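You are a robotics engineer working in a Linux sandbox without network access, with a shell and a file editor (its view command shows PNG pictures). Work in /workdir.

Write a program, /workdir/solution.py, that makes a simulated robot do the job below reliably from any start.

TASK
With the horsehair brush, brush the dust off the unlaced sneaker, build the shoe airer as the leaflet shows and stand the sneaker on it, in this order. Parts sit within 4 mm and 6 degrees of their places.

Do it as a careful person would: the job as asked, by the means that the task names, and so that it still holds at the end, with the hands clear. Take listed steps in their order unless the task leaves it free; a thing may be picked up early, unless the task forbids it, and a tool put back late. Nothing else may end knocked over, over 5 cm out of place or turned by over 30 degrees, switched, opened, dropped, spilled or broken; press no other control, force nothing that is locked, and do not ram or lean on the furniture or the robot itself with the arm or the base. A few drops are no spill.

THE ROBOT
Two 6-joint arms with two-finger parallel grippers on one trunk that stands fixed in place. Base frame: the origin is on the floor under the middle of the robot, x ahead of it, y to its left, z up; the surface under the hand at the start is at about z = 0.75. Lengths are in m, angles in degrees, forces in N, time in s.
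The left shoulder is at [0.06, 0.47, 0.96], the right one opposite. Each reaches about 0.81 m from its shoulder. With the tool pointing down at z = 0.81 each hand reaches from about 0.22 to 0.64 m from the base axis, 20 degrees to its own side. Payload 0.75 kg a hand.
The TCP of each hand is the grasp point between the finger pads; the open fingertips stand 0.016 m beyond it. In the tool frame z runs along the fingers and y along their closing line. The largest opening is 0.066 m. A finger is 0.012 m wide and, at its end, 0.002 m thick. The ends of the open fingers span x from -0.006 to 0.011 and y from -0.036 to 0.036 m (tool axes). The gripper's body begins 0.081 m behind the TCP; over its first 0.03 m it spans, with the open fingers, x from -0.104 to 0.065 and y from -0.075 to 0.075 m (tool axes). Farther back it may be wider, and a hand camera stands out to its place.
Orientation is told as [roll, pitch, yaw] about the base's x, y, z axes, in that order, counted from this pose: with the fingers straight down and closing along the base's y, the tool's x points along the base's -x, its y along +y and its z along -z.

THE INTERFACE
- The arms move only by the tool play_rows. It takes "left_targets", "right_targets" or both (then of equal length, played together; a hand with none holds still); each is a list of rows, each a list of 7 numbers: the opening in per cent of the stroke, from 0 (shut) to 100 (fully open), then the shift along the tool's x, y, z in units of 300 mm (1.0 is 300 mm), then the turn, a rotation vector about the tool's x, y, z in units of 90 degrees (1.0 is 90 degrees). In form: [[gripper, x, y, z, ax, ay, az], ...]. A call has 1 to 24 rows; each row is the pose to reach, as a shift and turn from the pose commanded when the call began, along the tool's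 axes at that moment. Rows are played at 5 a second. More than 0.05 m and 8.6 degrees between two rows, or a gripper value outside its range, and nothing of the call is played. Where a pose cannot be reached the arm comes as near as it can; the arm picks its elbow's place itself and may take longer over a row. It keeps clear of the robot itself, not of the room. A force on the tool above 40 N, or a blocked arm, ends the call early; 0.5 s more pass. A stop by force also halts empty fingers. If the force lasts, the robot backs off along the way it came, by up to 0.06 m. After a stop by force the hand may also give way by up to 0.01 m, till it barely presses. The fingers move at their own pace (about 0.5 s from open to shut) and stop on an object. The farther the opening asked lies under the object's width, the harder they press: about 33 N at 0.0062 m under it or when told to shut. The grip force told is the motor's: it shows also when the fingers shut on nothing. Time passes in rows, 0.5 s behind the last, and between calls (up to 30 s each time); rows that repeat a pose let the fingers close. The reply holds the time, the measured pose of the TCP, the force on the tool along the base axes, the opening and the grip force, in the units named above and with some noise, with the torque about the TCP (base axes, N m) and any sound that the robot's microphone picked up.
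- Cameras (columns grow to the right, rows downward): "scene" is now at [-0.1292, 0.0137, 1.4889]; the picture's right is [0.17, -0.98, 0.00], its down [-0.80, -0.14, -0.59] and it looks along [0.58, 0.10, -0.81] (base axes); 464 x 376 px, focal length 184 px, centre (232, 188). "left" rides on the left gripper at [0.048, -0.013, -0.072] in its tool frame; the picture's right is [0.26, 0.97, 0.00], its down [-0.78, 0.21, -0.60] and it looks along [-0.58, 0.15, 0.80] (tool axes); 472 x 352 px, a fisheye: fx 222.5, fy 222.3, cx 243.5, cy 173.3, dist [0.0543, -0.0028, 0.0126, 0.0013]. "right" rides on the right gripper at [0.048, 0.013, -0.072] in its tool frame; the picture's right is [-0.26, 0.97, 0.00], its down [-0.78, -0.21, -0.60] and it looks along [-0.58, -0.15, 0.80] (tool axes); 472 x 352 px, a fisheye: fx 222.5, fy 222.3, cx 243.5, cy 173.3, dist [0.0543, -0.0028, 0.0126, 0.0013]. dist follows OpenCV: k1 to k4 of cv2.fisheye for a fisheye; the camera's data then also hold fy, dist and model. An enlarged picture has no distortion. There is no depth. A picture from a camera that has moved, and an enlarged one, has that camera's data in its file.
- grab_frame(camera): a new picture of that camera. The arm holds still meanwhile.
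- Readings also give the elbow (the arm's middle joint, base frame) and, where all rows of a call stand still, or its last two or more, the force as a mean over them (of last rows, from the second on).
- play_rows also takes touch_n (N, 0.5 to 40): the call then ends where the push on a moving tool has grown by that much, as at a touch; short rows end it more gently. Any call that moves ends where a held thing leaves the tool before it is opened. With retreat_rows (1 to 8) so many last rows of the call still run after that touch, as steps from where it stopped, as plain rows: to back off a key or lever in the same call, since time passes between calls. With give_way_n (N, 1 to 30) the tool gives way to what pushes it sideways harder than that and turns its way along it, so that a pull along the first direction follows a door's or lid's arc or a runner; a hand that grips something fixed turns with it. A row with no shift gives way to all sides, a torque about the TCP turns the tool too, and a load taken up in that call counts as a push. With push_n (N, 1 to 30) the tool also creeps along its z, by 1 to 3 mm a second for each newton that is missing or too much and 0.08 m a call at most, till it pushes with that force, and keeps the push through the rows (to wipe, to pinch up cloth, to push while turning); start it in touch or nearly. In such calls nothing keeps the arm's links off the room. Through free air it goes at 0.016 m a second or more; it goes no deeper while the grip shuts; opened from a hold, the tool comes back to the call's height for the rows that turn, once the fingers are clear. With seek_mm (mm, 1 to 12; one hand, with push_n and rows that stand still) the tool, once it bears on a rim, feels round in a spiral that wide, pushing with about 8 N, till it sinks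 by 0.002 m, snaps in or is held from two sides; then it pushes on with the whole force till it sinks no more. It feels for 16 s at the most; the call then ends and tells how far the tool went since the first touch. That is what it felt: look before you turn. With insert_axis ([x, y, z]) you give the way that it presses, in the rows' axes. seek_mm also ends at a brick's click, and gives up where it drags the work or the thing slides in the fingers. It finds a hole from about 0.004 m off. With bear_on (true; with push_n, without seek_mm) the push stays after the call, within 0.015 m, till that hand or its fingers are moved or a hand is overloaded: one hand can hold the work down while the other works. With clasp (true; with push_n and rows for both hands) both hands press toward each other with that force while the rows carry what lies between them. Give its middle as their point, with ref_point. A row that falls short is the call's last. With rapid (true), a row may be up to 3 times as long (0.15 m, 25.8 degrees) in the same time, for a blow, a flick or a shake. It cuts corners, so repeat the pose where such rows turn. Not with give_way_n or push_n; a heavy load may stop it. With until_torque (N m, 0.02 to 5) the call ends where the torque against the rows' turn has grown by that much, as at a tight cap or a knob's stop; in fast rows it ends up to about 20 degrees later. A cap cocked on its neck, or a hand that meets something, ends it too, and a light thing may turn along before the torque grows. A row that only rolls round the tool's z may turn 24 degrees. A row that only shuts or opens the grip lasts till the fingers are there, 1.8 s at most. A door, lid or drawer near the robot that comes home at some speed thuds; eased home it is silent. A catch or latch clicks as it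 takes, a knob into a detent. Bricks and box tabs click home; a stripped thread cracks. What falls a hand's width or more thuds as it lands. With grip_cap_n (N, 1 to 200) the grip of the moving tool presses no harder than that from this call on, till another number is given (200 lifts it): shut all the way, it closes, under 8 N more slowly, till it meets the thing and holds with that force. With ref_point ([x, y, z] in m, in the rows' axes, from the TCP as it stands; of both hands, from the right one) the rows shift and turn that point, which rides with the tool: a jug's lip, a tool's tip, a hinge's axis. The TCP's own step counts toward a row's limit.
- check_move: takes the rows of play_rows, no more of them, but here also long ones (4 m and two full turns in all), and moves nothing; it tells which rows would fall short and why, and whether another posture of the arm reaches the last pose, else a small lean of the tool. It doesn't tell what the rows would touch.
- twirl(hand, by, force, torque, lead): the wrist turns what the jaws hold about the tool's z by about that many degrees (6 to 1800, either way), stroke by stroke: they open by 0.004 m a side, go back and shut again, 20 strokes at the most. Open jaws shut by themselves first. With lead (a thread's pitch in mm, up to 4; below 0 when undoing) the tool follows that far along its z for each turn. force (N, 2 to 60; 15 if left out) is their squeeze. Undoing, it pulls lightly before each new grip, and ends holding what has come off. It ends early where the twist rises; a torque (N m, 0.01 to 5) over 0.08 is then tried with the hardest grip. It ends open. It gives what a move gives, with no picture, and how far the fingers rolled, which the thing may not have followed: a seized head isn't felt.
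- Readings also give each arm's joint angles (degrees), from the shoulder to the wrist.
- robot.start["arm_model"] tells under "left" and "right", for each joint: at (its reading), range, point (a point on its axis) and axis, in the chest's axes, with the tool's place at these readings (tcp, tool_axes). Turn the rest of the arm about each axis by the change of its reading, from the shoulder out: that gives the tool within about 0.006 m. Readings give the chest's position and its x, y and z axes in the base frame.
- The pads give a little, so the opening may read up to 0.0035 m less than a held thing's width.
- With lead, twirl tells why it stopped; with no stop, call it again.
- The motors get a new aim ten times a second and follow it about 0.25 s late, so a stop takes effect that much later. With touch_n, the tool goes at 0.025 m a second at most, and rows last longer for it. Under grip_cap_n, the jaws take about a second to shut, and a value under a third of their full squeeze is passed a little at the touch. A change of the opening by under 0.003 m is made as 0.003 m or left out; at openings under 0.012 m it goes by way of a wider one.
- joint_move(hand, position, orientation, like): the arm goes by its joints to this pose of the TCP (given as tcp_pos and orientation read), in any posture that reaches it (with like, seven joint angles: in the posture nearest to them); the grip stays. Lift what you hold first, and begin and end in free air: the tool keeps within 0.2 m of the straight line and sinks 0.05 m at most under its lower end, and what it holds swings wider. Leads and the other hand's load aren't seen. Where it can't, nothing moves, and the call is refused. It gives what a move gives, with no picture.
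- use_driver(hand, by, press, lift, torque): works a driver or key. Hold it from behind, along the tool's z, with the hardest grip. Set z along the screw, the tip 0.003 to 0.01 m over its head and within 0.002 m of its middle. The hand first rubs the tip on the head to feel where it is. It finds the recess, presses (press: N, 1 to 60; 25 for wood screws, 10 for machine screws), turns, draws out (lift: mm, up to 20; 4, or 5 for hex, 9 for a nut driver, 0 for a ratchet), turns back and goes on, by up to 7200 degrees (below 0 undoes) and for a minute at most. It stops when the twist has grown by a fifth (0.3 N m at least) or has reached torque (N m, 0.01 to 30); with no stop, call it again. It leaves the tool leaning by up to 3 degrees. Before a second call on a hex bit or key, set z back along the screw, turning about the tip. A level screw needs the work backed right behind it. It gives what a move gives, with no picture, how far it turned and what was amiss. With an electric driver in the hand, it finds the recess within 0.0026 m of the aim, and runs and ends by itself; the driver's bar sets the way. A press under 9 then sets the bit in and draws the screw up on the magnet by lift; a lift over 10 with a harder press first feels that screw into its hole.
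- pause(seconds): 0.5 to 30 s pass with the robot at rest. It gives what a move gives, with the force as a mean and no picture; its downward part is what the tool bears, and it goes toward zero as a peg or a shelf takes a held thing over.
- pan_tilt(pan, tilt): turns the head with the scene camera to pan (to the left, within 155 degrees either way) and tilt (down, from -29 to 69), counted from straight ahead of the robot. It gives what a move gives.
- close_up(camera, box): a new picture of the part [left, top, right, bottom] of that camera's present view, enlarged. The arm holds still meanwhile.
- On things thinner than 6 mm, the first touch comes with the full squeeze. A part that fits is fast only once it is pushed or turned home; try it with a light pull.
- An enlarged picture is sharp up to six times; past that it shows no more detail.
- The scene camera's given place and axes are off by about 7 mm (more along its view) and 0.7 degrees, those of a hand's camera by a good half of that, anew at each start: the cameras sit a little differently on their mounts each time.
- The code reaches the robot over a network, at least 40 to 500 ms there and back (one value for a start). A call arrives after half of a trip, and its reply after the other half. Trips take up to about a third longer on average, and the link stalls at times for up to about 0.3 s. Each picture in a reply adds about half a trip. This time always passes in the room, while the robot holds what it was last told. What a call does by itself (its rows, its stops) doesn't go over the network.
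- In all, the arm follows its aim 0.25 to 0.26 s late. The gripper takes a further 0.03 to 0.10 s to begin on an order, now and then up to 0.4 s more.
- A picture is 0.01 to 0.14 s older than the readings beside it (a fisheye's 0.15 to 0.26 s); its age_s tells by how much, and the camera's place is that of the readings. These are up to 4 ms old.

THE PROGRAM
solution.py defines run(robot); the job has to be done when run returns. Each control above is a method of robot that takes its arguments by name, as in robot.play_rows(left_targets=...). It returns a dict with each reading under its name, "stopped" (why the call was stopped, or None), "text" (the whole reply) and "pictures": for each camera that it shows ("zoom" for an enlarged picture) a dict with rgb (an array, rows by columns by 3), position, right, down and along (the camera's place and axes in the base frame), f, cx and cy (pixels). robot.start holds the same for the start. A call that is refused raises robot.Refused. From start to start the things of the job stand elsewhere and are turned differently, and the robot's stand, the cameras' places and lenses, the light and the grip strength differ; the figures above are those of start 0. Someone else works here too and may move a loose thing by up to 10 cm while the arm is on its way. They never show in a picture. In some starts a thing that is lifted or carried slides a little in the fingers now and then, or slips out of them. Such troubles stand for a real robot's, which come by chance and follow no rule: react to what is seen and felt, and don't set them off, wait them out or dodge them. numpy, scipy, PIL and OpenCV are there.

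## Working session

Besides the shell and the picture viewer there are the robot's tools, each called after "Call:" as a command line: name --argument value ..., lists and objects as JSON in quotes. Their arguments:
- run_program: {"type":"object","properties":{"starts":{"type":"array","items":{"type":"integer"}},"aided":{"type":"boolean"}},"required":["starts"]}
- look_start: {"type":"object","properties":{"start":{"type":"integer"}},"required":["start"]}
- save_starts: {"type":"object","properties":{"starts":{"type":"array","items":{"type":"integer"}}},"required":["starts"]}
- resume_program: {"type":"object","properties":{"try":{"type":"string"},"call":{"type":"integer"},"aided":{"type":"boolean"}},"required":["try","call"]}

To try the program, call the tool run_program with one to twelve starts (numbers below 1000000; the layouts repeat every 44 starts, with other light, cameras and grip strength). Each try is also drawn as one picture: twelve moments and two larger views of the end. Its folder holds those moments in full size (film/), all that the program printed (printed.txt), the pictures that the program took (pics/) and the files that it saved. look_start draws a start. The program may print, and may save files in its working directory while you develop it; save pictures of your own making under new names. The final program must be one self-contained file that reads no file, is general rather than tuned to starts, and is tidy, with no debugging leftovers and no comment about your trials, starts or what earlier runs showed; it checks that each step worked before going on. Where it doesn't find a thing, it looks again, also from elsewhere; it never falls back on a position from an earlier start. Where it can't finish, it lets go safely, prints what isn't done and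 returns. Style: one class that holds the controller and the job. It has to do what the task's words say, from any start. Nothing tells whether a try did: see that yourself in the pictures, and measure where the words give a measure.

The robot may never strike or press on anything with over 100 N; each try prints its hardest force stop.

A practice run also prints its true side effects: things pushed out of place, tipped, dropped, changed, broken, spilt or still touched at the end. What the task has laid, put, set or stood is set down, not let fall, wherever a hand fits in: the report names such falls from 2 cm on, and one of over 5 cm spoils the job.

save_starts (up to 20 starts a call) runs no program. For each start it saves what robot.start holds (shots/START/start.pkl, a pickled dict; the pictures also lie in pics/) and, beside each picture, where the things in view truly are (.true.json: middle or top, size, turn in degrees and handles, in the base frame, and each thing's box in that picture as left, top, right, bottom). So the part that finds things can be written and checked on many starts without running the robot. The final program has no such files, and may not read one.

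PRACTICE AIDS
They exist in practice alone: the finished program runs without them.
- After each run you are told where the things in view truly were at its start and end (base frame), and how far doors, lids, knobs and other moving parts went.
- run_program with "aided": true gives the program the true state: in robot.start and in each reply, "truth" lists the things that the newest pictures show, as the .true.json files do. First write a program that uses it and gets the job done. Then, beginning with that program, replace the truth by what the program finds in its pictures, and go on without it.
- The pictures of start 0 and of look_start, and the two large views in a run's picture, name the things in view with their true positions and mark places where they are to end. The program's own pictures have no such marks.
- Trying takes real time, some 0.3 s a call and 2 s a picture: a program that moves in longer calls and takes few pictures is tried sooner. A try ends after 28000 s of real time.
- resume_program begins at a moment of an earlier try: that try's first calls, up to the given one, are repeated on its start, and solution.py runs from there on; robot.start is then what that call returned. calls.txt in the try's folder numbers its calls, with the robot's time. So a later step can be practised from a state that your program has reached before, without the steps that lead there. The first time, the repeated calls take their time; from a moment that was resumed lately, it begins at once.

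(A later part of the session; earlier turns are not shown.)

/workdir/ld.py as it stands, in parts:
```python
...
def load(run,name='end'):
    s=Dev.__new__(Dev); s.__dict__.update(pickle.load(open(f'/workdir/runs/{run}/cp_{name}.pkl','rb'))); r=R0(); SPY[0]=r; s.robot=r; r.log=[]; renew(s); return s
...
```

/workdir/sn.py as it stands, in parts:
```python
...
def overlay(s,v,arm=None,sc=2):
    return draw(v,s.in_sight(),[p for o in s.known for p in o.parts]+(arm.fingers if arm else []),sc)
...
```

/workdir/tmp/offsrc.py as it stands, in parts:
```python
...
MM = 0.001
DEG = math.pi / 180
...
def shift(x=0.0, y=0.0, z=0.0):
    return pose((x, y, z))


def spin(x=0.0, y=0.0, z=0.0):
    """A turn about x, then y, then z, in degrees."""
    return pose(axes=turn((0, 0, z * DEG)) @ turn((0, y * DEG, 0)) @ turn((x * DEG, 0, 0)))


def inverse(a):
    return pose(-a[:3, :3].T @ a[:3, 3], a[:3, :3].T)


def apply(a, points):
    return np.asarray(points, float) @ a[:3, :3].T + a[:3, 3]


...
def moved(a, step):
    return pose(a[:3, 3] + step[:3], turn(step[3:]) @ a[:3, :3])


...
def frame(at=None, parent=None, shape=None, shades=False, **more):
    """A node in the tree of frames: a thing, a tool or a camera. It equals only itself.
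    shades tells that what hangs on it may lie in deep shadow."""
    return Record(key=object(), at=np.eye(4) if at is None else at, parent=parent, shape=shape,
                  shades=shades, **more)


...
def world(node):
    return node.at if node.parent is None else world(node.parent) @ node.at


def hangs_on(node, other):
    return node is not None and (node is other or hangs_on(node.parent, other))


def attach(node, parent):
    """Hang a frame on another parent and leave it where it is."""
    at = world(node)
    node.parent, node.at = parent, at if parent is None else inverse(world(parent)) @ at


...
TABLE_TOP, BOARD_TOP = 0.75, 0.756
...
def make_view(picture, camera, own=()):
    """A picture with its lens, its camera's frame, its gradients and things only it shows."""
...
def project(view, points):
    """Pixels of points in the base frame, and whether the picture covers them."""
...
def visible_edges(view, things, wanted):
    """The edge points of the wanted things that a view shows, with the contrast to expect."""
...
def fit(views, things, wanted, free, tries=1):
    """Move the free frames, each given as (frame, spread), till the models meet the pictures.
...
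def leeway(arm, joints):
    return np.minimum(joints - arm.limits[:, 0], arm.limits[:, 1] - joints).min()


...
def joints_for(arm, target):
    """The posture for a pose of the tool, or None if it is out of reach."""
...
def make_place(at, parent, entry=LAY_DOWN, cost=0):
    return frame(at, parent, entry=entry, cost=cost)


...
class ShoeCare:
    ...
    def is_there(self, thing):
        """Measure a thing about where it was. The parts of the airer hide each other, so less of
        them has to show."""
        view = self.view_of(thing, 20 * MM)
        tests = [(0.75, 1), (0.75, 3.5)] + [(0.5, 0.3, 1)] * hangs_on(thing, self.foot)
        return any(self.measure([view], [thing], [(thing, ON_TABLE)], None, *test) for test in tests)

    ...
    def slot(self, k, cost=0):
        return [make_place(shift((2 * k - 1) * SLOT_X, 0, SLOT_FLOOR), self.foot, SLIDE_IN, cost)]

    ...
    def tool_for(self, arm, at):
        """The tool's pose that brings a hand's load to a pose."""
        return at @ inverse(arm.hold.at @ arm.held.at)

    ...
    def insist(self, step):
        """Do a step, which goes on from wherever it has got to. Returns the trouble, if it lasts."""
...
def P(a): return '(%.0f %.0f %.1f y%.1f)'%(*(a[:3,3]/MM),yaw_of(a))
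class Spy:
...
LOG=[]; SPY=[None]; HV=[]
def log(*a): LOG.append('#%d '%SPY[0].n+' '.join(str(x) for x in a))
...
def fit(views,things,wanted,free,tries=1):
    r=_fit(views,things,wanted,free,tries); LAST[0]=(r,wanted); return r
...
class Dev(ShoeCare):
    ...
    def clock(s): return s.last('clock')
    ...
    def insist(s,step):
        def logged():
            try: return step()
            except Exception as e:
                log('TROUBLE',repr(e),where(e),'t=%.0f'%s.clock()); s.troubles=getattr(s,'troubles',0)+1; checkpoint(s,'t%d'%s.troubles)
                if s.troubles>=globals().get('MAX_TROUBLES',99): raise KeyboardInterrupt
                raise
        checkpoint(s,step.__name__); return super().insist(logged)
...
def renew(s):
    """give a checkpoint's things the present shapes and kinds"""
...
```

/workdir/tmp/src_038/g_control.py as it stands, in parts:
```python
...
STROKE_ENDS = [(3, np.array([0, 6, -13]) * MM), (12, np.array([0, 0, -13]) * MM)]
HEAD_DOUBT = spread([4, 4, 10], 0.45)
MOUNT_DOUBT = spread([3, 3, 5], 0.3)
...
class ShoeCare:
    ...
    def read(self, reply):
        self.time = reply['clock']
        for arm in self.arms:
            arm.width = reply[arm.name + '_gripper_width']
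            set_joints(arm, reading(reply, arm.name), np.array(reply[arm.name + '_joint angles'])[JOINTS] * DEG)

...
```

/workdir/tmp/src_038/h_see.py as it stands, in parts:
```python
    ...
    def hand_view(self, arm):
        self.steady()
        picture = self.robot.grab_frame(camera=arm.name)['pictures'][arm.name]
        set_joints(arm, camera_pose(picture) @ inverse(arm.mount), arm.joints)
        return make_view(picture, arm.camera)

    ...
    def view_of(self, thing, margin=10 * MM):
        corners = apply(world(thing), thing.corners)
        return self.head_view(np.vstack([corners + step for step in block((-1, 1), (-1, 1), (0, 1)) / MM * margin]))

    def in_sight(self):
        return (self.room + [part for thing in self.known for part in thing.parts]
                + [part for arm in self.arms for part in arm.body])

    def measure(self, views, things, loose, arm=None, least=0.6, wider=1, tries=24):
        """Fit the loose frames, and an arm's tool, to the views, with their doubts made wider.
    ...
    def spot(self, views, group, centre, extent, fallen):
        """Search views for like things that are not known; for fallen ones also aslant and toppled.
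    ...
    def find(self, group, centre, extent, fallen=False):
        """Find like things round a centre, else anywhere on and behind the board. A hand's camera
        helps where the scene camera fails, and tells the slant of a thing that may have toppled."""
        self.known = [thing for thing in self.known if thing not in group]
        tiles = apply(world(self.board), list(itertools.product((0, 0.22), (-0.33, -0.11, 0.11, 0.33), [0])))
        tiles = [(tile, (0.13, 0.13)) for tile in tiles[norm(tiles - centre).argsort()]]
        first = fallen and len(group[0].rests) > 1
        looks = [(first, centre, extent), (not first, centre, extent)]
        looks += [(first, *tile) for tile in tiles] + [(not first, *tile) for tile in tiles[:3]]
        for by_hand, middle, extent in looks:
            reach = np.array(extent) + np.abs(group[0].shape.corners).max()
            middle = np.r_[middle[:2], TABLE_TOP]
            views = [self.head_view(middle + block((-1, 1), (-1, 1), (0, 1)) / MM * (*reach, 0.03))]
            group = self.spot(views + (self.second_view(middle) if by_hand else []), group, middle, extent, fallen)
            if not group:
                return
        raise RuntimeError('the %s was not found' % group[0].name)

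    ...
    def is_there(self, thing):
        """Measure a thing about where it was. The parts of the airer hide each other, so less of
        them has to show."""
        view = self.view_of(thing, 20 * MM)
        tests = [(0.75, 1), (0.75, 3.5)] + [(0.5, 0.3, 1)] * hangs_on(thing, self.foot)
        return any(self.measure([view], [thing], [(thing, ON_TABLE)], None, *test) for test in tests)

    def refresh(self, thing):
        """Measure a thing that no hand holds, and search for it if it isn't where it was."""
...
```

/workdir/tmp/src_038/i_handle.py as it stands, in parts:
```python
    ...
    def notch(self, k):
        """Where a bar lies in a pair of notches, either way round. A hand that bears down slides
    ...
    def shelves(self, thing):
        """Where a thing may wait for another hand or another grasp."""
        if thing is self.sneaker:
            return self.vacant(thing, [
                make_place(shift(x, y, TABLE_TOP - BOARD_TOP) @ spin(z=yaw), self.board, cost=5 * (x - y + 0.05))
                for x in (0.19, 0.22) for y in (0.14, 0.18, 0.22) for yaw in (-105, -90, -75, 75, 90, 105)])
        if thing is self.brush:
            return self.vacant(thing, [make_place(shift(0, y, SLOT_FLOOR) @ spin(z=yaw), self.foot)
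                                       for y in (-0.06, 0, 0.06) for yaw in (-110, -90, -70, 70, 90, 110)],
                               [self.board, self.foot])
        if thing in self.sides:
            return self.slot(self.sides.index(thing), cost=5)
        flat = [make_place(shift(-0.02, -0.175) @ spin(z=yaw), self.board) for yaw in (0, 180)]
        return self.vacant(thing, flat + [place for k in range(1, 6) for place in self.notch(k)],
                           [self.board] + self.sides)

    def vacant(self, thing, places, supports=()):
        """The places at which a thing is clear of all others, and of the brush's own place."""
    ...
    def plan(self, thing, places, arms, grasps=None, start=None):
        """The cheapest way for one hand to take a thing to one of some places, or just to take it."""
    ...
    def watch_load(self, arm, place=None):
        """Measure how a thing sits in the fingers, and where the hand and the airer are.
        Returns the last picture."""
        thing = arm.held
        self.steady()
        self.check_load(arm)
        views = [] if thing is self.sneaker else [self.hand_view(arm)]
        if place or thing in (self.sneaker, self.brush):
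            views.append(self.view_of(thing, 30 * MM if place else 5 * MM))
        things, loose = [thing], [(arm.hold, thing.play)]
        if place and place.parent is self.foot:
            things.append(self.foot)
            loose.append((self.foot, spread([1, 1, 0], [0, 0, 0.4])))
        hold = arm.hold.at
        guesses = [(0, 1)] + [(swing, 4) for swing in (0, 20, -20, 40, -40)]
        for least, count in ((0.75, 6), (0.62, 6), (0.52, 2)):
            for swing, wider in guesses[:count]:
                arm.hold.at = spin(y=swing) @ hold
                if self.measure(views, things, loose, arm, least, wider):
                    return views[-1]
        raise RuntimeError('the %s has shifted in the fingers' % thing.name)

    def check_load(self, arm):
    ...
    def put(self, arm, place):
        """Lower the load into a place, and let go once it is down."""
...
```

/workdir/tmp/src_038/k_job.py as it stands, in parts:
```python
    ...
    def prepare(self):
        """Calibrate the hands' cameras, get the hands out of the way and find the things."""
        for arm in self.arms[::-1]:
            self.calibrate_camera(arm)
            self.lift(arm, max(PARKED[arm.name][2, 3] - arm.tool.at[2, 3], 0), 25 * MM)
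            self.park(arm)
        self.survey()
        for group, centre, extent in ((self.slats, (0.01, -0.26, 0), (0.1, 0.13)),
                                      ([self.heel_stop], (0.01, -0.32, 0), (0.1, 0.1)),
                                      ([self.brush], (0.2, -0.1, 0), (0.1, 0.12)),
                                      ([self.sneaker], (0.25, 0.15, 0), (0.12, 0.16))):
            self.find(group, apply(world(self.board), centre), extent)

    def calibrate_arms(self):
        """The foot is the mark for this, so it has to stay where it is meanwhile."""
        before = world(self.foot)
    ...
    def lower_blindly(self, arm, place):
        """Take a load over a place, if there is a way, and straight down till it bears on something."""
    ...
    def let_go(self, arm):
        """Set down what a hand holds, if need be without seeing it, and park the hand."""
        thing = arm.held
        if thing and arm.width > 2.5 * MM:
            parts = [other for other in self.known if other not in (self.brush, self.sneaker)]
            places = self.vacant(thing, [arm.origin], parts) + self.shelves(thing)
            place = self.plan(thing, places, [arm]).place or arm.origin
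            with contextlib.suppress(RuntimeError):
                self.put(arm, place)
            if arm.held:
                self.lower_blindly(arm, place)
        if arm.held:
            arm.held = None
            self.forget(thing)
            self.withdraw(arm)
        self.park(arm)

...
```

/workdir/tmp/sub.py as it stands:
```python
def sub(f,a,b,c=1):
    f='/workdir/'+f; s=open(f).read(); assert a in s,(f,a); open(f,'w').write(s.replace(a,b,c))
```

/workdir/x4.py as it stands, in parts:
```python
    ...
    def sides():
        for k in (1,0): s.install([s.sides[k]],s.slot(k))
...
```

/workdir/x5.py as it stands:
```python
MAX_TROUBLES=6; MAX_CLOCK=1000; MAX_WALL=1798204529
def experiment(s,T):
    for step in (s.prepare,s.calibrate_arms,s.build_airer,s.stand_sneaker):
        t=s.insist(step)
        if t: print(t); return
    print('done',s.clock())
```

```bash
cd /workdir; cat > /tmp/e.py <<'EOF'
from sub import sub
sub('src/k_job.py','''        for group, centre, extent in ((self.slats, (0.01, -0.26, 0), (0.1, 0.13)),
                                      ([self.heel_stop], (0.01, -0.32, 0), (0.1, 0.1)),
''','''        # The heel stop comes first, for a part of it may pass for a slat.
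        for group, centre, extent in (([self.heel_stop], (0.01, -0.32, 0), (0.1, 0.1)),
                                      (self.slats, (0.01, -0.26, 0), (0.1, 0.13)),
''')
sub('src/k_job.py','''            self.find(group, apply(world(self.board), centre), extent)
''','''            self.find(group, apply(world(self.board), centre), extent)
        for slat in self.slats:
            self.refresh(slat)
''')
sub('src/k_job.py','''            places = self.vacant(thing, [arm.origin], parts) + self.shelves(thing)
            place = self.plan(thing, places, [arm]).place or arm.origin
            with contextlib.suppress(RuntimeError):
                self.put(arm, place)
            if arm.held:
                self.lower_blindly(arm, place)
''','''            places = self.shelves(thing)
            if thing is not self.heel_stop or arm.origin.entry[-1][2, 2] > 0.97:  # it topples if left aslant
                places = self.vacant(thing, [arm.origin], parts) + places
            for _ in range(2):
                place = self.plan(thing, places, [arm]).place or arm.origin
                with contextlib.suppress(RuntimeError):
                    self.put(arm, place)
                if not arm.held:
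                    break
            else:
                self.lower_blindly(arm, place)
''')
sub('src/h_see.py','''        tiles = apply(world(self.board), list(itertools.product((0, 0.22), (-0.33, -0.11, 0.11, 0.33), [0])))
''','''        tiles = list(itertools.product((0, 0.22), (-0.33, -0.11, 0.11, 0.33), [0])) + BEHIND_AIRER
        tiles = apply(world(self.board), tiles)
''')
sub('src/g_control.py','''HEAD_DOUBT = ''','''BEHIND_AIRER = [(0.11, -0.07, 0), (0.11, 0.07, 0)]
HEAD_DOUBT = ''')
sub('src/h_see.py','''        them has to show."""
        view = self.view_of(thing, 20 * MM)
        tests = [(0.75, 1), (0.75, 3.5)] + [(0.5, 0.3, 1)] * hangs_on(thing, self.foot)
''','''        them has to show; a part that lies hidden behind it is left to the hand that takes it."""
        view, built_in = self.view_of(thing, 20 * MM), hangs_on(thing, self.foot)
        shown, in_full = (len(visible_edges(view, things, thing.parts).points)
                          for things in (self.in_sight(), thing.parts))
        if shown < in_full / 3 and not built_in:
            return True
        tests = [(0.75, 1), (0.75, 3.5)] + [(0.5, 0.3, 1)] * built_in
''')
sub('src/i_handle.py','''        flat = [make_place(shift(-0.02, -0.175) @ spin(z=yaw), self.board) for yaw in (0, 180)]
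''','''        flat = [make_place(shift(-0.02, -0.175) @ spin(z=yaw), self.board) for yaw in (0, 180)]
        flat += [make_place(shift(x, y) @ spin(z=yaw), self.board, cost=10)
                 for x in (-0.095, 0.095) for y in (-0.25, -0.19) for yaw in (-90, 90)]
''')
sub('src/i_handle.py','''        hold = arm.hold.at
        guesses = [(0, 1)] + [(swing, 4) for swing in (0, 20, -20, 40, -40)]
        for least, count in ((0.75, 6), (0.62, 6), (0.52, 2)):
            for swing, wider in guesses[:count]:
                arm.hold.at = spin(y=swing) @ hold
                if self.measure(views, things, loose, arm, least, wider):
                    return views[-1]
        raise RuntimeError('the %s has shifted in the fingers' % thing.name)
''','''        guesses = [(arm.hold.at, 1), (arm.hold.at, 4)]
        for least, first, last in ((0.75, 0, 2), (0.75, 2, 5), (0.62, 0, 5), (0.52, 0, 2)):
            if last > len(guesses):
                guesses += [(hold, 2) for hold in self.likely_holds(arm, views)]
            for arm.hold.at, wider in guesses[first:last]:
                if self.measure(views, things, loose, arm, least, wider):
                    return views[-1]
        raise RuntimeError('the %s has shifted in the fingers' % thing.name)

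    def likely_holds(self, arm, views):
        """Where a load may have swung or slid to in the fingers, the best fit first."""
        hold, fits = arm.hold.at, []
        for swing, slide in itertools.product((0, 20, -20, 40, -40), (0, 10 * MM)):
            arm.hold.at = shift(z=slide) @ spin(y=swing) @ hold
            result = fit(views, self.in_sight(), arm.held.parts, [(arm.hold, 4 * arm.held.play)], 64)
            fits.append((result.met.sum() / max(result.count.sum(), 20) + result.support, arm.hold.at))
        return [hold for _, hold in sorted(fits, key=lambda pair: -pair[0])]
''')
EOF
PYTHONPATH=tmp python3 /tmp/e.py; ./mk.sh x5.py; cat ld.py | head -20; grep -n "def hangs_on" -A5 src/*.py
cat > tmp/t4.py <<'EOF'
from sn import *
import time
def load2(run,cp):
    s=Dev.__new__(Dev); s.__dict__.update(pickle.load(open(f'/workdir/runs/{run}/cp_{cp}.pkl','rb'))); renew(s); return s,pickle.load(open(f'/workdir/runs/{run}/log.pkl','rb'))
class Rp:
    Refused=KeyError
    def __init__(s,L,i): s.L=L; s.i=i; s.start=L[0][2]
    def __getattr__(s,name):
        def f(**kw):
            n,k,r=s.L[s.i]; assert n==name,(s.i,n,name); s.i+=1; return r
        return f
def att(s,L,i): SPY[0]=s.robot=Spy(Rp(L,i)); s.moving=False; LOG.clear()
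def show(): print('\n'.join(l[:210] for l in LOG),flush=True)
if __name__=='__main__':
    s,L=load2('039_start27','t1'); a=s.arms[1]; att(s,L,116)
    print('old plan',P(inverse(world(s.foot))@world(s.plan(a.held,s.shelves(a.held),[a]).place)))
    a.hold.at=moved(a.hold.at,-np.r_[np.array([.2,.3,1.4])*MM,np.array([-2.3,11.3,-2.3])*DEG])
    s.tfoot=None; t=time.time(); s.watch_load(a,s._place); show(); print(time.time()-t)
    for p in s.shelves(a.held): print(P(inverse(world(s.foot))@world(p)),'%.1f'%s.plan(a.held,[p],[a]).cost,end='; ')
    s,L=load2('038_start28','t2'); a=s.arms[0]; att(s,L,628); t=time.time()
    try: s.watch_load(a)
    except RuntimeError as e: print(e)
    show(); print(time.time()-t)
EOF
cat > tmp/t5.py <<'EOF'
from t4 import *
s,L=load2('039_start32','calibrate_arms'); s.known=[s.board,s.foot]+s.sides+[s.heel_stop]
att(s,L,22); c=apply(world(s.board),(0.01,-0.26,0)); c[2]=TABLE_TOP
print([n for n,k,r in L[22:29]])
v=make_view(L[22][2]['pictures']['zoom'],s.head); miss=s.spot([v],s.slats,c,(.1,.13),False); print(len(miss))
i=[i for i in range(23,28) if L[i][0]=='grab_frame'][0]; pic=L[i][2]['pictures']; a=s.arms[list(pic)[0]=='right']; q=a.joints
s.read(L[i-1][2]); att(s,L,i); hv=s.hand_view(a); s.measure([hv],[s.board],[],a,.4,tries=64); hv.camera=frame(world(hv.camera)); hv.own=[frame(world(p),None,p.shape) for p in a.body[:4]]; s.read(L[27][2])
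print('by hand missing',len(s.spot([v,hv],miss,c,(.1,.13),False)),[P(world(t)) for t in s.slats])
for run in('039_start33','039_start34'):
  s,L=load2(run,'end')
  s.known=[t for t in s.known if t not in s.slats[1:]+[s.sneaker]]; t=s.slats[0]
  for y in(-.2,-.15,-.11,-.06,0,.05,.1):
    t.parent,t.at=s.board,shift(.101,y)@spin(z=90); v=make_view(L[-1][2]['pictures']['zoom'],s.head)
    px=project(s.overview,apply(world(t),t.corners))[0]; v=Record(**s.overview.__dict__); v.f=v.f*5; v.centre=(v.centre-px.mean(0))*5+(232,188)
    print(y,[len(visible_edges(v,th,t.parts).points) for th in(s.in_sight(),t.parts)],[round(s.plan(t,s.notch(1),s.arms).cost,1)],end='; ')
  print()
EOF
cd tmp; (timeout 100 ../py tmp/t5.py > m0.txt 2>&1 &); timeout 100 ../py tmp/t4.py; sleep 8; cat m0.txt
```

```text
2071 solution.py
from off import *
def load(run,name='end'):
    s=Dev.__new__(Dev); s.__dict__.update(pickle.load(open(f'/workdir/runs/{run}/cp_{name}.pkl','rb'))); r=R0(); SPY[0]=r; s.robot=r; r.log=[]; renew(s); return s
def who(s,arm,joints,width=None,spared=()):
    set_body(arm,joints,width or arm.width); load=arm.held.parts if arm.held else []; mv=arm.body+[arm.pod]+load
    nm=lambda p: getattr(p,'name',None) or getattr(p.parent,'name',None) or [k for k,v in globals().items() if v is p.shape or (isinstance(v,list) and any(x is p.shape for x in v))] or str((p.shape.bounds/MM).round().tolist())
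    r=sorted([(round(distance(p,o,.03)/MM,1),str(nm(p)),str(nm(o))) for o in s.in_sight() if o not in mv for p in mv if not (o in spared and p in arm.fingers+load)])[:3]
    set_body(arm,arm.joints,arm.width); return r
def failed(k):
    from mock import Mock
    s=Mock.__new__(Mock); s.__dict__.update(pickle.load(open(f'/workdir/tmp/fail{k}.pkl','rb'))); return s
def why(s,arm,thing,at,grasps=None,n=6):
    out=[]
    for g in sorted(grasps or thing.grasps,key=lambda g:g.cost):
        t=at@g.at; q=joints_for(arm,t); lab=mmdeg(gap(DOWN,g.at)).round().tolist()
        if q is None or joints_for(arm,shift(z=.045)@t) is None: out.append((-100-abs(stretch(arm,t)-.4)/MM,lab,'reach %.0f'%(stretch(arm,t)/MM))); continue
        b=thing.parent,thing.at,arm.held; thing.parent,thing.at,arm.held=None,at,None; w=who(s,arm,q,g.gape,[s.table,s.board]+thing.parts); thing.parent,thing.at,arm.held=b
        out.append((float(w[0][0]),lab,w[0][1:]))
    for o in sorted(out,key=lambda o:-o[0])[:n]: print(arm.name,o)
src/a_head.py:116:def hangs_on(node, other):
src/a_head.py-117-    return node is not None and (node is other or hangs_on(node.parent, other))
src/a_head.py-118-
src/a_head.py-119-
src/a_head.py-120-def attach(node, parent):
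src/a_head.py-121-    """Hang a frame on another parent and leave it where it is."""
Traceback (most recent call last):
  File "/workdir/tmp/t4.py", line 16, in <module>
    print('old plan',P(inverse(world(s.foot))@world(s.plan(a.held,s.shelves(a.held),[a]).place)))
                                              ~~~~~^^^^^^^^^^^^^^^^^^^^^^^^^^^^^^^^^^^^^^^^^^^^
  File "/workdir/tmp/offsrc.py", line 113, in world
    return node.at if node.parent is None else world(node.parent) @ node.at
                      ^^^^^^^^^^^
AttributeError: 'NoneType' object has no attribute 'parent'
```

```bash
cd /workdir; sed -i "s/^    print('old plan'.*/    print('old plan',s.plan(a.held,s.shelves(a.held),[a]).cost, 'stretch',[round(stretch(a,s.tool_for(a,world(p)@p.entry[0]))\/MM) for p in s.shelves(a.held)],REACH)/" tmp/t4.py; timeout 100 ./py tmp/t4.py; cat tmp/m0.txt; rm -f m0*.jpg
```

```text
old plan inf stretch [467, 407, 523, 462, 564, 508, 611, 554, 768, 772, 728, 732, 687, 693, 648, 655, 609, 618] 0.597
#2  m heel stop BAD 71/122 344/426 s0.81 (330 87 888.0 y0.4) TRUE(0 -107 884 y-90 t3) err(6.0 0.3 23.7) tool[0. 0. 0. 0. 0. 0.] [0. 0. 0. 0. 0. 0.] foot[0. 0. 0. 0. 0. 0.] 0.8s
#2  m heel stop OK 80/120 343/427 s0.86 (326 89 885.7 y2.1) TRUE(0 -107 884 y-90 t3) err(4.6 1.5 22.1) tool[ 0.1 -0.   0.   0.   0.   0. ] [ 0.   0.1 -1.8 -1.4  6.6 -1.7] foot[0. 0. 0. 0. 0. 0.] 1.6s
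#2   off place [  8.2   5.8  61.1   1.8 -13.7   1.6] F [-1  0  0]
2.377197504043579
(-95 -250 0.0 y-89.9) inf; (-95 -250 0.0 y90.1) inf; (-95 -190 0.0 y-89.9) inf; (-95 -190 0.0 y90.1) inf; (95 -250 0.0 y-89.9) inf; (95 -250 0.0 y90.1) inf; (95 -190 0.0 y-89.9) inf; (95 -190 0.0 y90.1) inf; (-0 65 44.4 y0.1) inf; (-0 65 44.4 y-179.9) inf; (0 21 50.4 y0.1) inf; (0 21 50.4 y-179.9) inf; (0 -23 56.5 y0.1) inf; (0 -23 56.5 y-179.9) inf; (0 -67 62.6 y0.1) inf; (0 -67 62.6 y-179.9) inf; (0 -111 68.6 y0.1) inf; (0 -111 68.6 y-179.9) inf; #1  m sneaker BAD 85/283 s0.29 (343 13 813.4 y-161.5)  tool[0. 0. 0. 0. 0. 0.] [0. 0. 0. 0. 0. 0.] 0.4s
#1  m sneaker BAD 68/285 s0.24 (343 13 813.4 y-161.5)  tool[0. 0. 0. 0. 0. 0.] [0. 0. 0. 0. 0. 0.] 0.7s
#1  m sneaker BAD 112/294 s0.26 (345 12 804.3 y-163.0)  tool[0. 0. 0. 0. 0. 0.] [0. 0. 0. 0. 0. 0.] 0.5s
#1  m sneaker BAD 125/294 s0.32 (353 21 801.9 y-156.5)  tool[0. 0. 0. 0. 0. 0.] [0. 0. 0. 0. 0. 0.] 0.5s
#1  m sneaker BAD 62/304 s0.20 (385 21 778.8 y-155.3)  tool[0. 0. 0. 0. 0. 0.] [0. 0. 0. 0. 0. 0.] 0.5s
#1  m sneaker BAD 85/283 s0.29 (343 13 813.4 y-161.5)  tool[0. 0. 0. 0. 0. 0.] [0. 0. 0. 0. 0. 0.] 0.5s
#1  m sneaker BAD 68/285 s0.24 (343 13 813.4 y-161.5)  tool[0. 0. 0. 0. 0. 0.] [0. 0. 0. 0. 0. 0.] 0.7s
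#1  m sneaker BAD 112/294 s0.26 (345 12 804.3 y-163.0)  tool[0. 0. 0. 0. 0. 0.] [0. 0. 0. 0. 0. 0.] 0.4s
#1  m sneaker OK 125/294 s0.32 (356 15 805.4 y-159.3)  tool[ 1.4  2.1  0.6  0.1 -0.1 -0.1] [-2.  -0.6  2.  -6.7  3.7  6. ] 0.5s
6.713578462600708
```

```bash
cd /workdir; cat > /tmp/e.py <<'EOF'
from sub import sub
sub('tmp/t4.py',"    s.tfoot=None;","    a.hold.at=spin(y=20)@a.hold.at; s.tfoot=None;")
t=open('tmp/t4.py').read(); t=t[:t.index("    s,L=load2('038_start28'")]+"""    print()
    for p in s.shelves(a.held)[:8:1]:
        tool=s.tool_for(a,world(p)); q=joints_for(a,tool); print(P(inverse(world(s.foot))@world(p)),q is not None and (round(leeway(a,q)/DEG),who(s,a,q,.038,[s.table,s.board])[:2]))
    cv2.imwrite('/workdir/tmp/a.png',np.hstack([overlay(s,make_view(L[116][2]['pictures']['right'],a.camera),a)[:700],overlay(s,s._v)[:700]]))
"""; open('tmp/t4.py','w').write(t)
EOF
PYTHONPATH=tmp python3 /tmp/e.py; timeout 100 ./py tmp/t4.py; cat tmp/m0.txt; rm -f m0*.jpg
```

```text
old plan inf stretch [467, 407, 523, 462, 564, 508, 611, 554, 768, 772, 728, 732, 687, 693, 648, 655, 609, 618] 0.597
#2  m heel stop BAD 64/131 345/426 s0.29 (317 87 876.8 y0.6) TRUE(0 -107 884 y-90 t3) err(1.2 0.3 13.7) tool[0. 0. 0. 0. 0. 0.] [0. 0. 0. 0. 0. 0.] foot[0. 0. 0. 0. 0. 0.] 0.8s
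#2  m heel stop BAD 90/121 335/414 s0.34 (317 87 876.8 y0.6) TRUE(0 -107 884 y-90 t3) err(1.2 0.3 13.7) tool[0. 0. 0. 0. 0. 0.] [0. 0. 0. 0. 0. 0.] foot[0. 0. 0. 0. 0. 0.] 1.4s
#2  m heel stop OK 102/118 345/426 s0.91 (316 87 862.8 y1.0) TRUE(0 -107 884 y-90 t3) err(1.2 0.2 -0.3) tool[ 0.1 -0.2  0.1  0.   0.1  0. ] [ 0.1 -0.2 -0.3 -0.   0.2  0.4] foot[ 0. -0.  0.  0.  0.  0.] 1.2s
#2   off place [-1.1  4.  38.2  0.8  2.8  0.2] F [-1  0  0]
2.822227716445923
(-95 -250 0.0 y-89.9) inf; (-95 -250 0.0 y90.1) inf; (-95 -190 0.0 y-89.9) inf; (-95 -190 0.0 y90.1) inf; (95 -250 0.0 y-89.9) inf; (95 -250 0.0 y90.1) inf; (95 -190 0.0 y-89.9) inf; (95 -190 0.0 y90.1) inf; (0 65 44.4 y0.1) inf; (0 65 44.4 y-179.9) inf; (0 21 50.4 y0.1) inf; (0 21 50.4 y-179.9) inf; (0 -23 56.5 y0.1) inf; (0 -23 56.5 y-179.9) inf; (0 -67 62.6 y0.1) inf; (0 -67 62.6 y-179.9) inf; (0 -111 68.6 y0.1) 1.7; (0 -111 68.6 y-179.9) inf; 
(-95 -250 0.0 y-89.9) (11, [(np.float64(1.1), "['FINGERS']", "['PLATFORM']"), (np.float64(1.3), "['KNUCKLES']", "['PLATFORM']")])
(-95 -250 0.0 y90.1) (49, [(np.float64(0.3), "['FINGERS']", "['PLATFORM']"), (np.float64(0.6), "['KNUCKLES']", "['PLATFORM']")])
(-95 -190 0.0 y-89.9) (10, [(np.float64(1.1), "['FINGERS']", "['PLATFORM']"), (np.float64(1.3), "['KNUCKLES']", "['PLATFORM']")])
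(-95 -190 0.0 y90.1) (42, [(np.float64(0.3), "['FINGERS']", "['PLATFORM']"), (np.float64(0.6), "['KNUCKLES']", "['PLATFORM']")])
(95 -250 0.0 y-89.9) (7, [(np.float64(-15.9), "['PALM']", 'board'), (np.float64(-6.3), "['FINGERS']", 'board')])
(95 -250 0.0 y90.1) (33, [(np.float64(-14.3), "['PALM']", 'board'), (np.float64(-8.3), "['KNUCKLES']", 'board')])
(95 -190 0.0 y-89.9) False
(95 -190 0.0 y90.1) (25, [(np.float64(-14.3), "['PALM']", 'board'), (np.float64(-8.3), "['KNUCKLES']", 'board')])
['close_up', 'close_up', 'play_rows', 'pause', 'grab_frame', 'play_rows', 'close_up']
1
by hand missing 1 ['(356 -128 756.0 y-0.2)', '(356 -214 756.0 y-0.3)', '(356 -257 756.0 y-0.4)', '(356 -171 756.0 y-0.3)', '(310 -313 756.0 y0.6)']
-0.2 [103, 103] [np.float64(11.1)]; -0.15 [71, 103] [np.float64(10.6)]; -0.11 [48, 102] [np.float64(11.5)]; -0.06 [20, 102] [np.float64(11.0)]; 0 [22, 99] [np.float64(10.3)]; 0.05 [29, 96] [np.float64(10.2)]; 0.1 [0, 0] [np.float64(12.3)]; 
-0.2 [110, 110] [np.float64(12.6)]; -0.15 [76, 111] [np.float64(13.2)]; -0.11 [53, 111] [np.float64(10.8)]; -0.06 [33, 110] [np.float64(9.0)]; 0 [38, 108] [np.float64(9.4)]; 0.05 [46, 106] [np.float64(9.4)]; 0.1 [53, 103] [np.float64(11.4)]; 
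```

View /workdir/tmp/a.png

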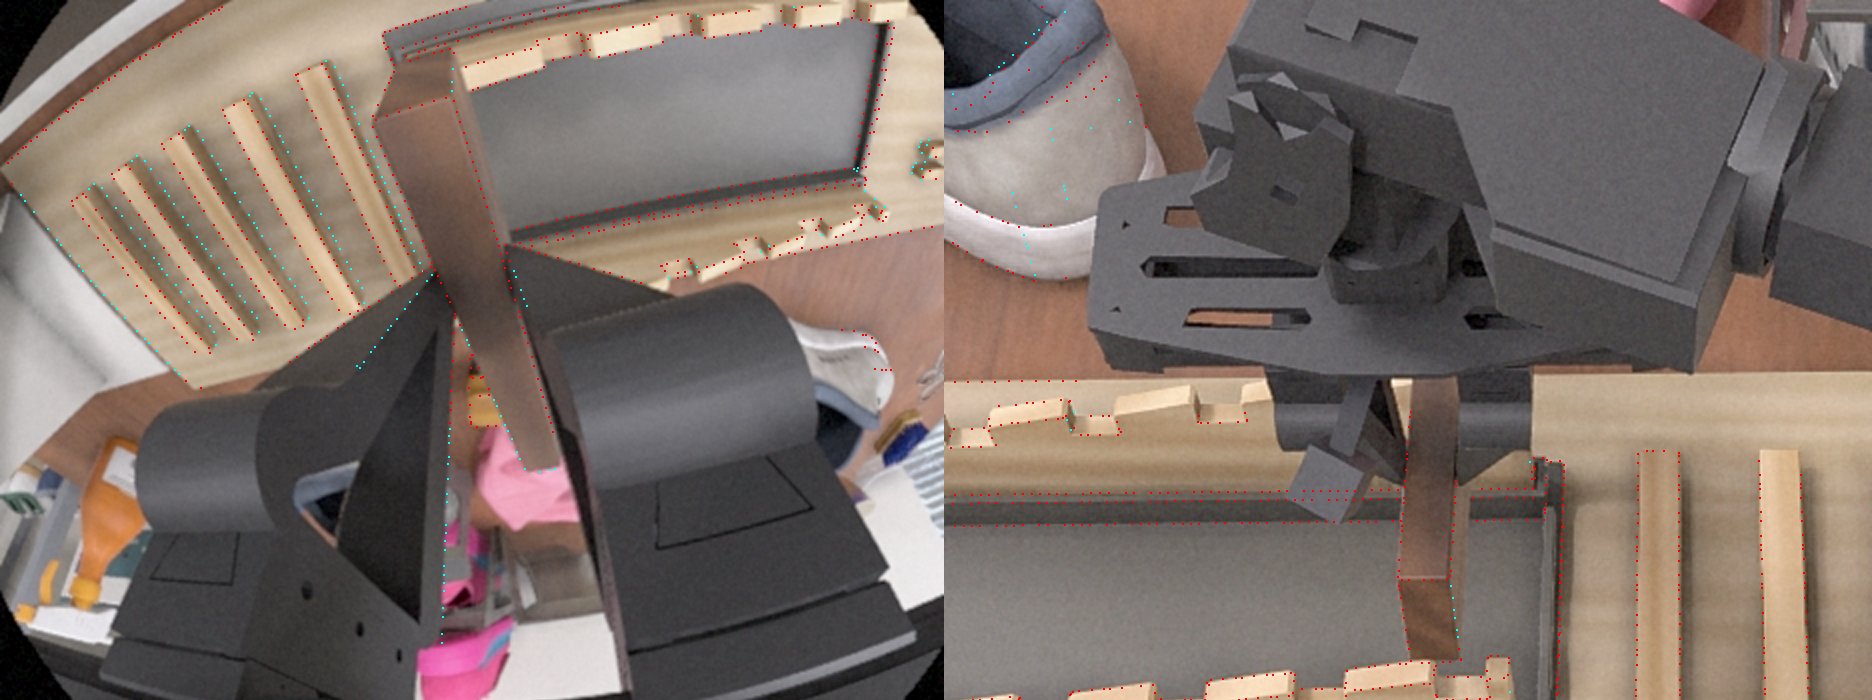

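```bash
cd /workdir; cat > /tmp/e.py <<'EOF'
from sub import sub
sub('src/i_handle.py','''        flat += [make_place(shift(x, y) @ spin(z=yaw), self.board, cost=10)
                 for x in (-0.095, 0.095) for y in (-0.25, -0.19) for yaw in (-90, 90)]
''','')
EOF
PYTHONPATH=tmp python3 /tmp/e.py
cat > x5.py <<EOF
MAX_TROUBLES=6; MAX_CLOCK=1000; MAX_WALL=$(( $(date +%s) + 2040 ))
def experiment(s,T):
    put=s.put; n=[0]
    def moved_put(arm,place):
        n[0]+=1
        if n[0]==5 and world(s.foot)[0,3]>.39:
            attach(s.foot,None); s.foot.at=shift(-.035,.035)@s.foot.at@spin(z=7); log('EMULATED MOVE')
        put(arm,place)
    for step in (s.prepare,s.calibrate_arms,s.build_airer,s.stand_sneaker):
        Dev.put_=Dev.put
        t=s.insist(step)
        if t: print(t); return
        if step==s.calibrate_arms: Dev.put=lambda self,a,p: moved_put(a,p)
    print('done',s.clock())
EOF
./mk.sh x5.py; cp -r src tmp/src_040; timeout 40 ./py mock.py as 21 2>&1 | cut -c1-400
```

```text
2077 solution.py
Traceback (most recent call last):
  File "/workdir/mock.py", line 47, in <module>
    k=[int(x) for x in k.split(',')]; trial(k[0] if len(k)==1 else (k[0],k[1]*MM,k[2]*MM),steps,k[0])
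                                      ~~~~~^^^^^^^^^^^^^^^^^^^^^^^^^^^^^^^^^^^^^^^^^^^^^^^^^^^^^^^^^^
  File "/workdir/mock.py", line 39, in trial
    else: getattr(s,st)()
          ~~~~~~~~~~~~~^^
  File "/workdir/tmp/offsrc.py", line 1842, in build_airer
    self.refresh(self.foot)
    ~~~~~~~~~~~~^^^^^^^^^^^
  File "/workdir/tmp/offsrc.py", line 1350, in refresh
    if thing in self.known and (self.is_there(thing) or hangs_on(thing, self.foot)
                                ~~~~~~~~~~~~~^^^^^^^
  File "/workdir/tmp/offsrc.py", line 1341, in is_there
    shown, in_full = (len(visible_edges(view, things, thing.parts).points)
    ^^^^^^^^^^^^^^
  File "/workdir/tmp/offsrc.py", line 1341, in <genexpr>
    shown, in_full = (len(visible_edges(view, things, thing.parts).points)
                          ~~~~~~~~~~~~~^^^^^^^^^^^^^^^^^^^^^^^^^^^
  File "/workdir/tmp/offsrc.py", line 387, in visible_edges
    eye, things = world(view.camera)[:3, 3], things + view.own
                        ^^^^^^^^^^^
AttributeError: 'int' object has no attribute 'camera'
```

```bash
cd /workdir; cat > tmp/t6.py <<'EOF'
from t4 import *
s,L=load2('039_start33','build_airer'); att(s,L,57); print(s.is_there(s.foot)); show()
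for k in(0,1): s.sides[k].parent,s.sides[k].at=s.foot,s.slot(k)[0].at
att(s,L,164); print(s.is_there(s.slats[4])); show()
s,L=load2('039_start33','stand_sneaker'); att(s,L,365); print(s.is_there(s.sneaker)); show()
EOF
timeout 60 ./py tmp/t6.py; rm -f m0*.jpg; head -c 300 x5.py
```

```text
True
#1  m foot OK 905/918 s0.97 (362 186 756.0 y0.1) TRUE(0 0 765 y-90 t0) err(0.0 0.0 0.0)  foot[-0.  0.  0.  0.  0.  0.] 0.5s
True

True
#1  m sneaker OK 154/301 s0.34 (606 349 749.0 y-105.6) TRUE(242 164 814 y-106 t0) err(1.7 0.4 -2.5)  sneaker[-0.5  0.5  0.   0.   0.  -0.3] 0.2s
MAX_TROUBLES=6; MAX_CLOCK=1000; MAX_WALL=1798207425
def experiment(s,T):
    put=s.put; n=[0]
    def moved_put(arm,place):
        n[0]+=1
        if n[0]==5 and world(s.foot)[0,3]>.39:
            attach(s.foot,None); s.foot.at=shift(-.035,.035)@s.foot.at@spin(z=7); log('EMULATED MOVE')
        pu
```

Call:
run_program --starts '[27,32,36,40]' --aided true

```text
start 27: the program ran to its end; ended at 415 s after 259 calls; force stops 0; side effects: none; picture: runs/041_start27/film.png
truly, at the start (base frame, m): horsehair brush middle [0.499, 0.073, 0.771], turned -104.0 degrees; unlaced sneaker middle [0.571, 0.326, 0.814], turned 57.0 degrees; notched airer side middle [0.265, 0.46, 0.794], turned -90.0 degrees; notched airer side middle [0.365, 0.46, 0.794], turned -90.0 degrees; heel stop middle [0.315, -0.2, 0.777], turned -90.0 degrees; airer slat middle [0.315, -0.157, 0.763], turned -90.0 degrees; airer slat middle [0.315, -0.114, 0.763], turned -90.0 degrees; airer slat middle [0.315, -0.071, 0.763], turned -90.0 degrees; airer slat middle [0.315, -0.028, 0.763], turned -90.0 degrees; airer slat middle [0.315, 0.015, 0.763], turned -90.0 degrees; airer foot middle [0.315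, 0.185, 0.765], turned -90.0 degrees; airer parts board middle [0.315, 0.185, 0.759], turned -90.0 degrees; shoe stacker middle [0.591, -0.095, 0.824], turned -92.0 degrees; laced sneaker middle [0.582, -0.093, 0.805], turned 6.0 degrees
truly, at the end (base frame, m): horsehair brush middle [0.499, 0.073, 0.771], turned -104.0 degrees; unlaced sneaker middle [0.571, 0.326, 0.814], turned 57.0 degrees; notched airer side middle [0.255, 0.185, 0.798], turned -91.0 degrees; notched airer side middle [0.371, 0.184, 0.798], turned -90.0 degrees; heel stop middle [0.286, 0.077, 0.832], turned -94.0 degrees; airer slat middle [0.314, -0.157, 0.763], turned -90.0 degrees; airer slat middle [0.314, -0.114, 0.763], turned -90.0 degrees; airer slat middle [0.315, -0.071, 0.763], turned -90.0 degrees; airer slat middle [0.315, -0.028, 0.763], turned -90.0 degrees; airer slat middle [0.315, 0.015, 0.763], turned -90.0 degrees; small spray bottle trigger middle [0.475, -0.415, 0.93], turned to -0.0 degrees (shut 0.0, open 20.0); leaflet middle [0.285, -0.466, 0.883], turned -83.0 degrees; small spray bottle middle [0.505, -0.41, 0.862], turned 10.0 degrees
truly, parts that move: small spray bottle trigger turns from 0 (shut) to 20 (open) degrees: -0 at the start, -0 to -0 on the way, -0 at the end; shoe dryer switch turns from -8 (shut) to 8 (open) degrees: -8 at the start, -8 to -8 on the way, -8 at the end
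too many troubles

start 32: the program ran to its end; ended at 601 s after 352 calls; force stops 0; side effects: none; picture: runs/041_start32/film.png
truly, at the start (base frame, m): horsehair brush middle [0.548, -0.041, 0.771], turned -80.0 degrees; unlaced sneaker middle [0.603, 0.177, 0.814], turned -94.0 degrees; notched airer side middle [0.315, 0.36, 0.794], turned -90.0 degrees; notched airer side middle [0.415, 0.36, 0.794], turned -90.0 degrees; heel stop middle [0.365, -0.3, 0.777], turned -90.0 degrees; airer slat middle [0.365, -0.257, 0.763], turned -90.0 degrees; airer slat middle [0.365, -0.214, 0.763], turned -90.0 degrees; airer slat middle [0.365, -0.171, 0.763], turned -90.0 degrees; airer slat middle [0.365, -0.128, 0.763], turned -90.0 degrees; airer slat middle [0.466, 0.134, 0.763], turned -5.0 degrees; airer foot middle [0.365, 0.085, 0.765], turned -90.0 degrees; airer parts board middle [0.365, 0.085, 0.759], turned -90.0 degrees; shoe stacker middle [0.641, -0.195, 0.824], turned -92.0 degrees
truly, at the end (base frame, m): horsehair brush middle [0.548, -0.041, 0.771], turned -80.0 degrees; unlaced sneaker middle [0.364, 0.058, 0.894], turned -90.0 degrees; notched airer side middle [0.308, 0.085, 0.798], turned -90.0 degrees; notched airer side middle [0.424, 0.085, 0.798], turned -90.0 degrees; heel stop middle [0.365, 0.195, 0.816], turned -90.0 degrees; airer slat middle [0.363, -0.025, 0.833], turned -90.0 degrees; airer slat middle [0.365, 0.019, 0.827], turned -90.0 degrees; airer slat middle [0.367, 0.063, 0.821], turned -90.0 degrees; airer slat middle [0.365, 0.107, 0.814], turned -90.0 degrees; airer slat middle [0.366, 0.151, 0.808], turned -90.0 degrees; small spray bottle trigger middle [0.525, -0.515, 0.93], turned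 to -0.0 degrees (shut 0.0, open 20.0); leaflet middle [0.36, -0.54, 0.883], turned -90.0 degrees; small spray bottle middle [0.555, -0.51, 0.862], turned 10.0 degrees; shoe dryer switch middle [0.649, -0.685, 0.845], turned to -8.0 degrees (shut -8.0, open 8.0)
truly, parts that move: small spray bottle trigger turns from 0 (shut) to 20 (open) degrees: -0 at the start, -0 to -0 on the way, -0 at the end; shoe dryer switch turns from -8 (shut) to 8 (open) degrees: -8 at the start, -8 to -8 on the way, -8 at the end
done 600.8

start 36: the program ran to its end; ended at 560 s after 355 calls; force stops 0; side effects: none; picture: runs/041_start36/film.png
truly, at the start (base frame, m): horsehair brush middle [0.511, 0.056, 0.771], turned -93.0 degrees; unlaced sneaker middle [0.532, 0.287, 0.814], turned -91.0 degrees; notched airer side middle [0.265, 0.46, 0.794], turned -90.0 degrees; notched airer side middle [0.365, 0.46, 0.794], turned -90.0 degrees; heel stop middle [0.315, -0.2, 0.777], turned -90.0 degrees; airer slat middle [0.315, -0.157, 0.763], turned -90.0 degrees; airer slat middle [0.315, -0.114, 0.763], turned -90.0 degrees; airer slat middle [0.315, -0.071, 0.763], turned -90.0 degrees; airer slat middle [0.315, -0.028, 0.763], turned -90.0 degrees; airer slat middle [0.42, -0.02, 0.763], turned 0.0 degrees; shoe stacker middle [0.591, -0.095, 0.824], turned -92.0 degrees; airer foot middle [0.315, 0.185, 0.765], turned -90.0 degrees; laced sneaker middle [0.582, -0.093, 0.805], turned 6.0 degrees; airer parts board middle [0.315, 0.185, 0.759], turned -90.0 degrees; tin lid middle [0.53, -0.285, 0.767], turned -80.0 degrees; polish tin middle [0.53, -0.285, 0.759], turned -80.0 degrees
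truly, at the end (base frame, m): horsehair brush middle [0.511, 0.056, 0.771], turned -93.0 degrees; unlaced sneaker middle [0.318, 0.157, 0.894], turned -90.0 degrees; notched airer side middle [0.258, 0.184, 0.798], turned -90.0 degrees; notched airer side middle [0.374, 0.184, 0.798], turned -90.0 degrees; heel stop middle [0.315, 0.293, 0.816], turned -90.0 degrees; airer slat middle [0.315, 0.074, 0.833], turned -90.0 degrees; airer slat middle [0.316, 0.117, 0.827], turned -90.0 degrees; airer slat middle [0.317, 0.161, 0.821], turned -90.0 degrees; airer slat middle [0.315, 0.249, 0.808], turned -90.0 degrees; airer slat middle [0.316, 0.205, 0.814], turned 90.0 degrees; small spray bottle trigger middle [0.475, -0.415, 0.93], turned to -0.0 degrees (shut 0.0, open 20.0); leaflet middle [0.31, -0.44, 0.883], turned -90.0 degrees; small spray bottle middle [0.505, -0.41, 0.862], turned 10.0 degrees; shoe dryer switch middle [0.599, -0.585, 0.845], turned to -8.0 degrees (shut -8.0, open 8.0)
truly, parts that move: small spray bottle trigger turns from 0 (shut) to 20 (open) degrees: -0 at the start, -0 to -0 on the way, -0 at the end; shoe dryer switch turns from -8 (shut) to 8 (open) degrees: -8 at the start, -8 to -8 on the way, -8 at the end
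done 559.7

start 40: the program ran to its end; ended at 625 s after 379 calls; force stops 0; side effects: none; picture: runs/041_start40/film.png
truly, at the start (base frame, m): horsehair brush middle [0.581, 0.012, 0.771], turned -83.0 degrees; unlaced sneaker middle [0.612, 0.297, 0.814], turned -93.0 degrees; notched airer side middle [0.365, 0.41, 0.794], turned -90.0 degrees; notched airer side middle [0.465, 0.41, 0.794], turned -90.0 degrees; heel stop middle [0.415, -0.25, 0.777], turned -90.0 degrees; airer slat middle [0.415, -0.207, 0.763], turned -90.0 degrees; airer slat middle [0.415, -0.164, 0.763], turned -90.0 degrees; airer slat middle [0.415, -0.121, 0.763], turned -90.0 degrees; airer slat middle [0.415, -0.078, 0.763], turned -90.0 degrees; airer slat middle [0.415, -0.035, 0.763], turned -90.0 degrees; airer foot middle [0.415, 0.135, 0.765], turned -90.0 degrees; airer parts board middle [0.415, 0.135, 0.759], turned -90.0 degrees; shoe stacker middle [0.691, -0.145, 0.824], turned -92.0 degrees; laced sneaker middle [0.682, -0.143, 0.805], turned 6.0 degrees; tin lid middle [0.63, -0.335, 0.767], turned -80.0 degrees; polish tin middle [0.63, -0.335, 0.759], turned -80.0 degrees
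truly, at the end (base frame, m): horsehair brush middle [0.581, 0.012, 0.771], turned -83.0 degrees; unlaced sneaker middle [0.414, 0.109, 0.894], turned -90.0 degrees; notched airer side middle [0.358, 0.134, 0.798], turned -90.0 degrees; notched airer side middle [0.474, 0.135, 0.798], turned -90.0 degrees; heel stop middle [0.415, 0.245, 0.816], turned -89.0 degrees; airer slat middle [0.415, 0.025, 0.833], turned -90.0 degrees; airer slat middle [0.414, 0.069, 0.827], turned -89.0 degrees; airer slat middle [0.416, 0.112, 0.821], turned -90.0 degrees; airer slat middle [0.417, 0.156, 0.814], turned -89.0 degrees; airer slat middle [0.416, 0.2, 0.808], turned -89.0 degrees; leaflet middle [0.41, -0.49, 0.883], turned -90.0 degrees; small spray bottle trigger middle [0.575, -0.465, 0.93], turned to -0.0 degrees (shut 0.0, open 20.0); small spray bottle middle [0.605, -0.46, 0.862], turned 10.0 degrees
truly, parts that move: small spray bottle trigger turns from 0 (shut) to 20 (open) degrees: -0 at the start, -0 to -0 on the way, -0 at the end
done 624.3
```

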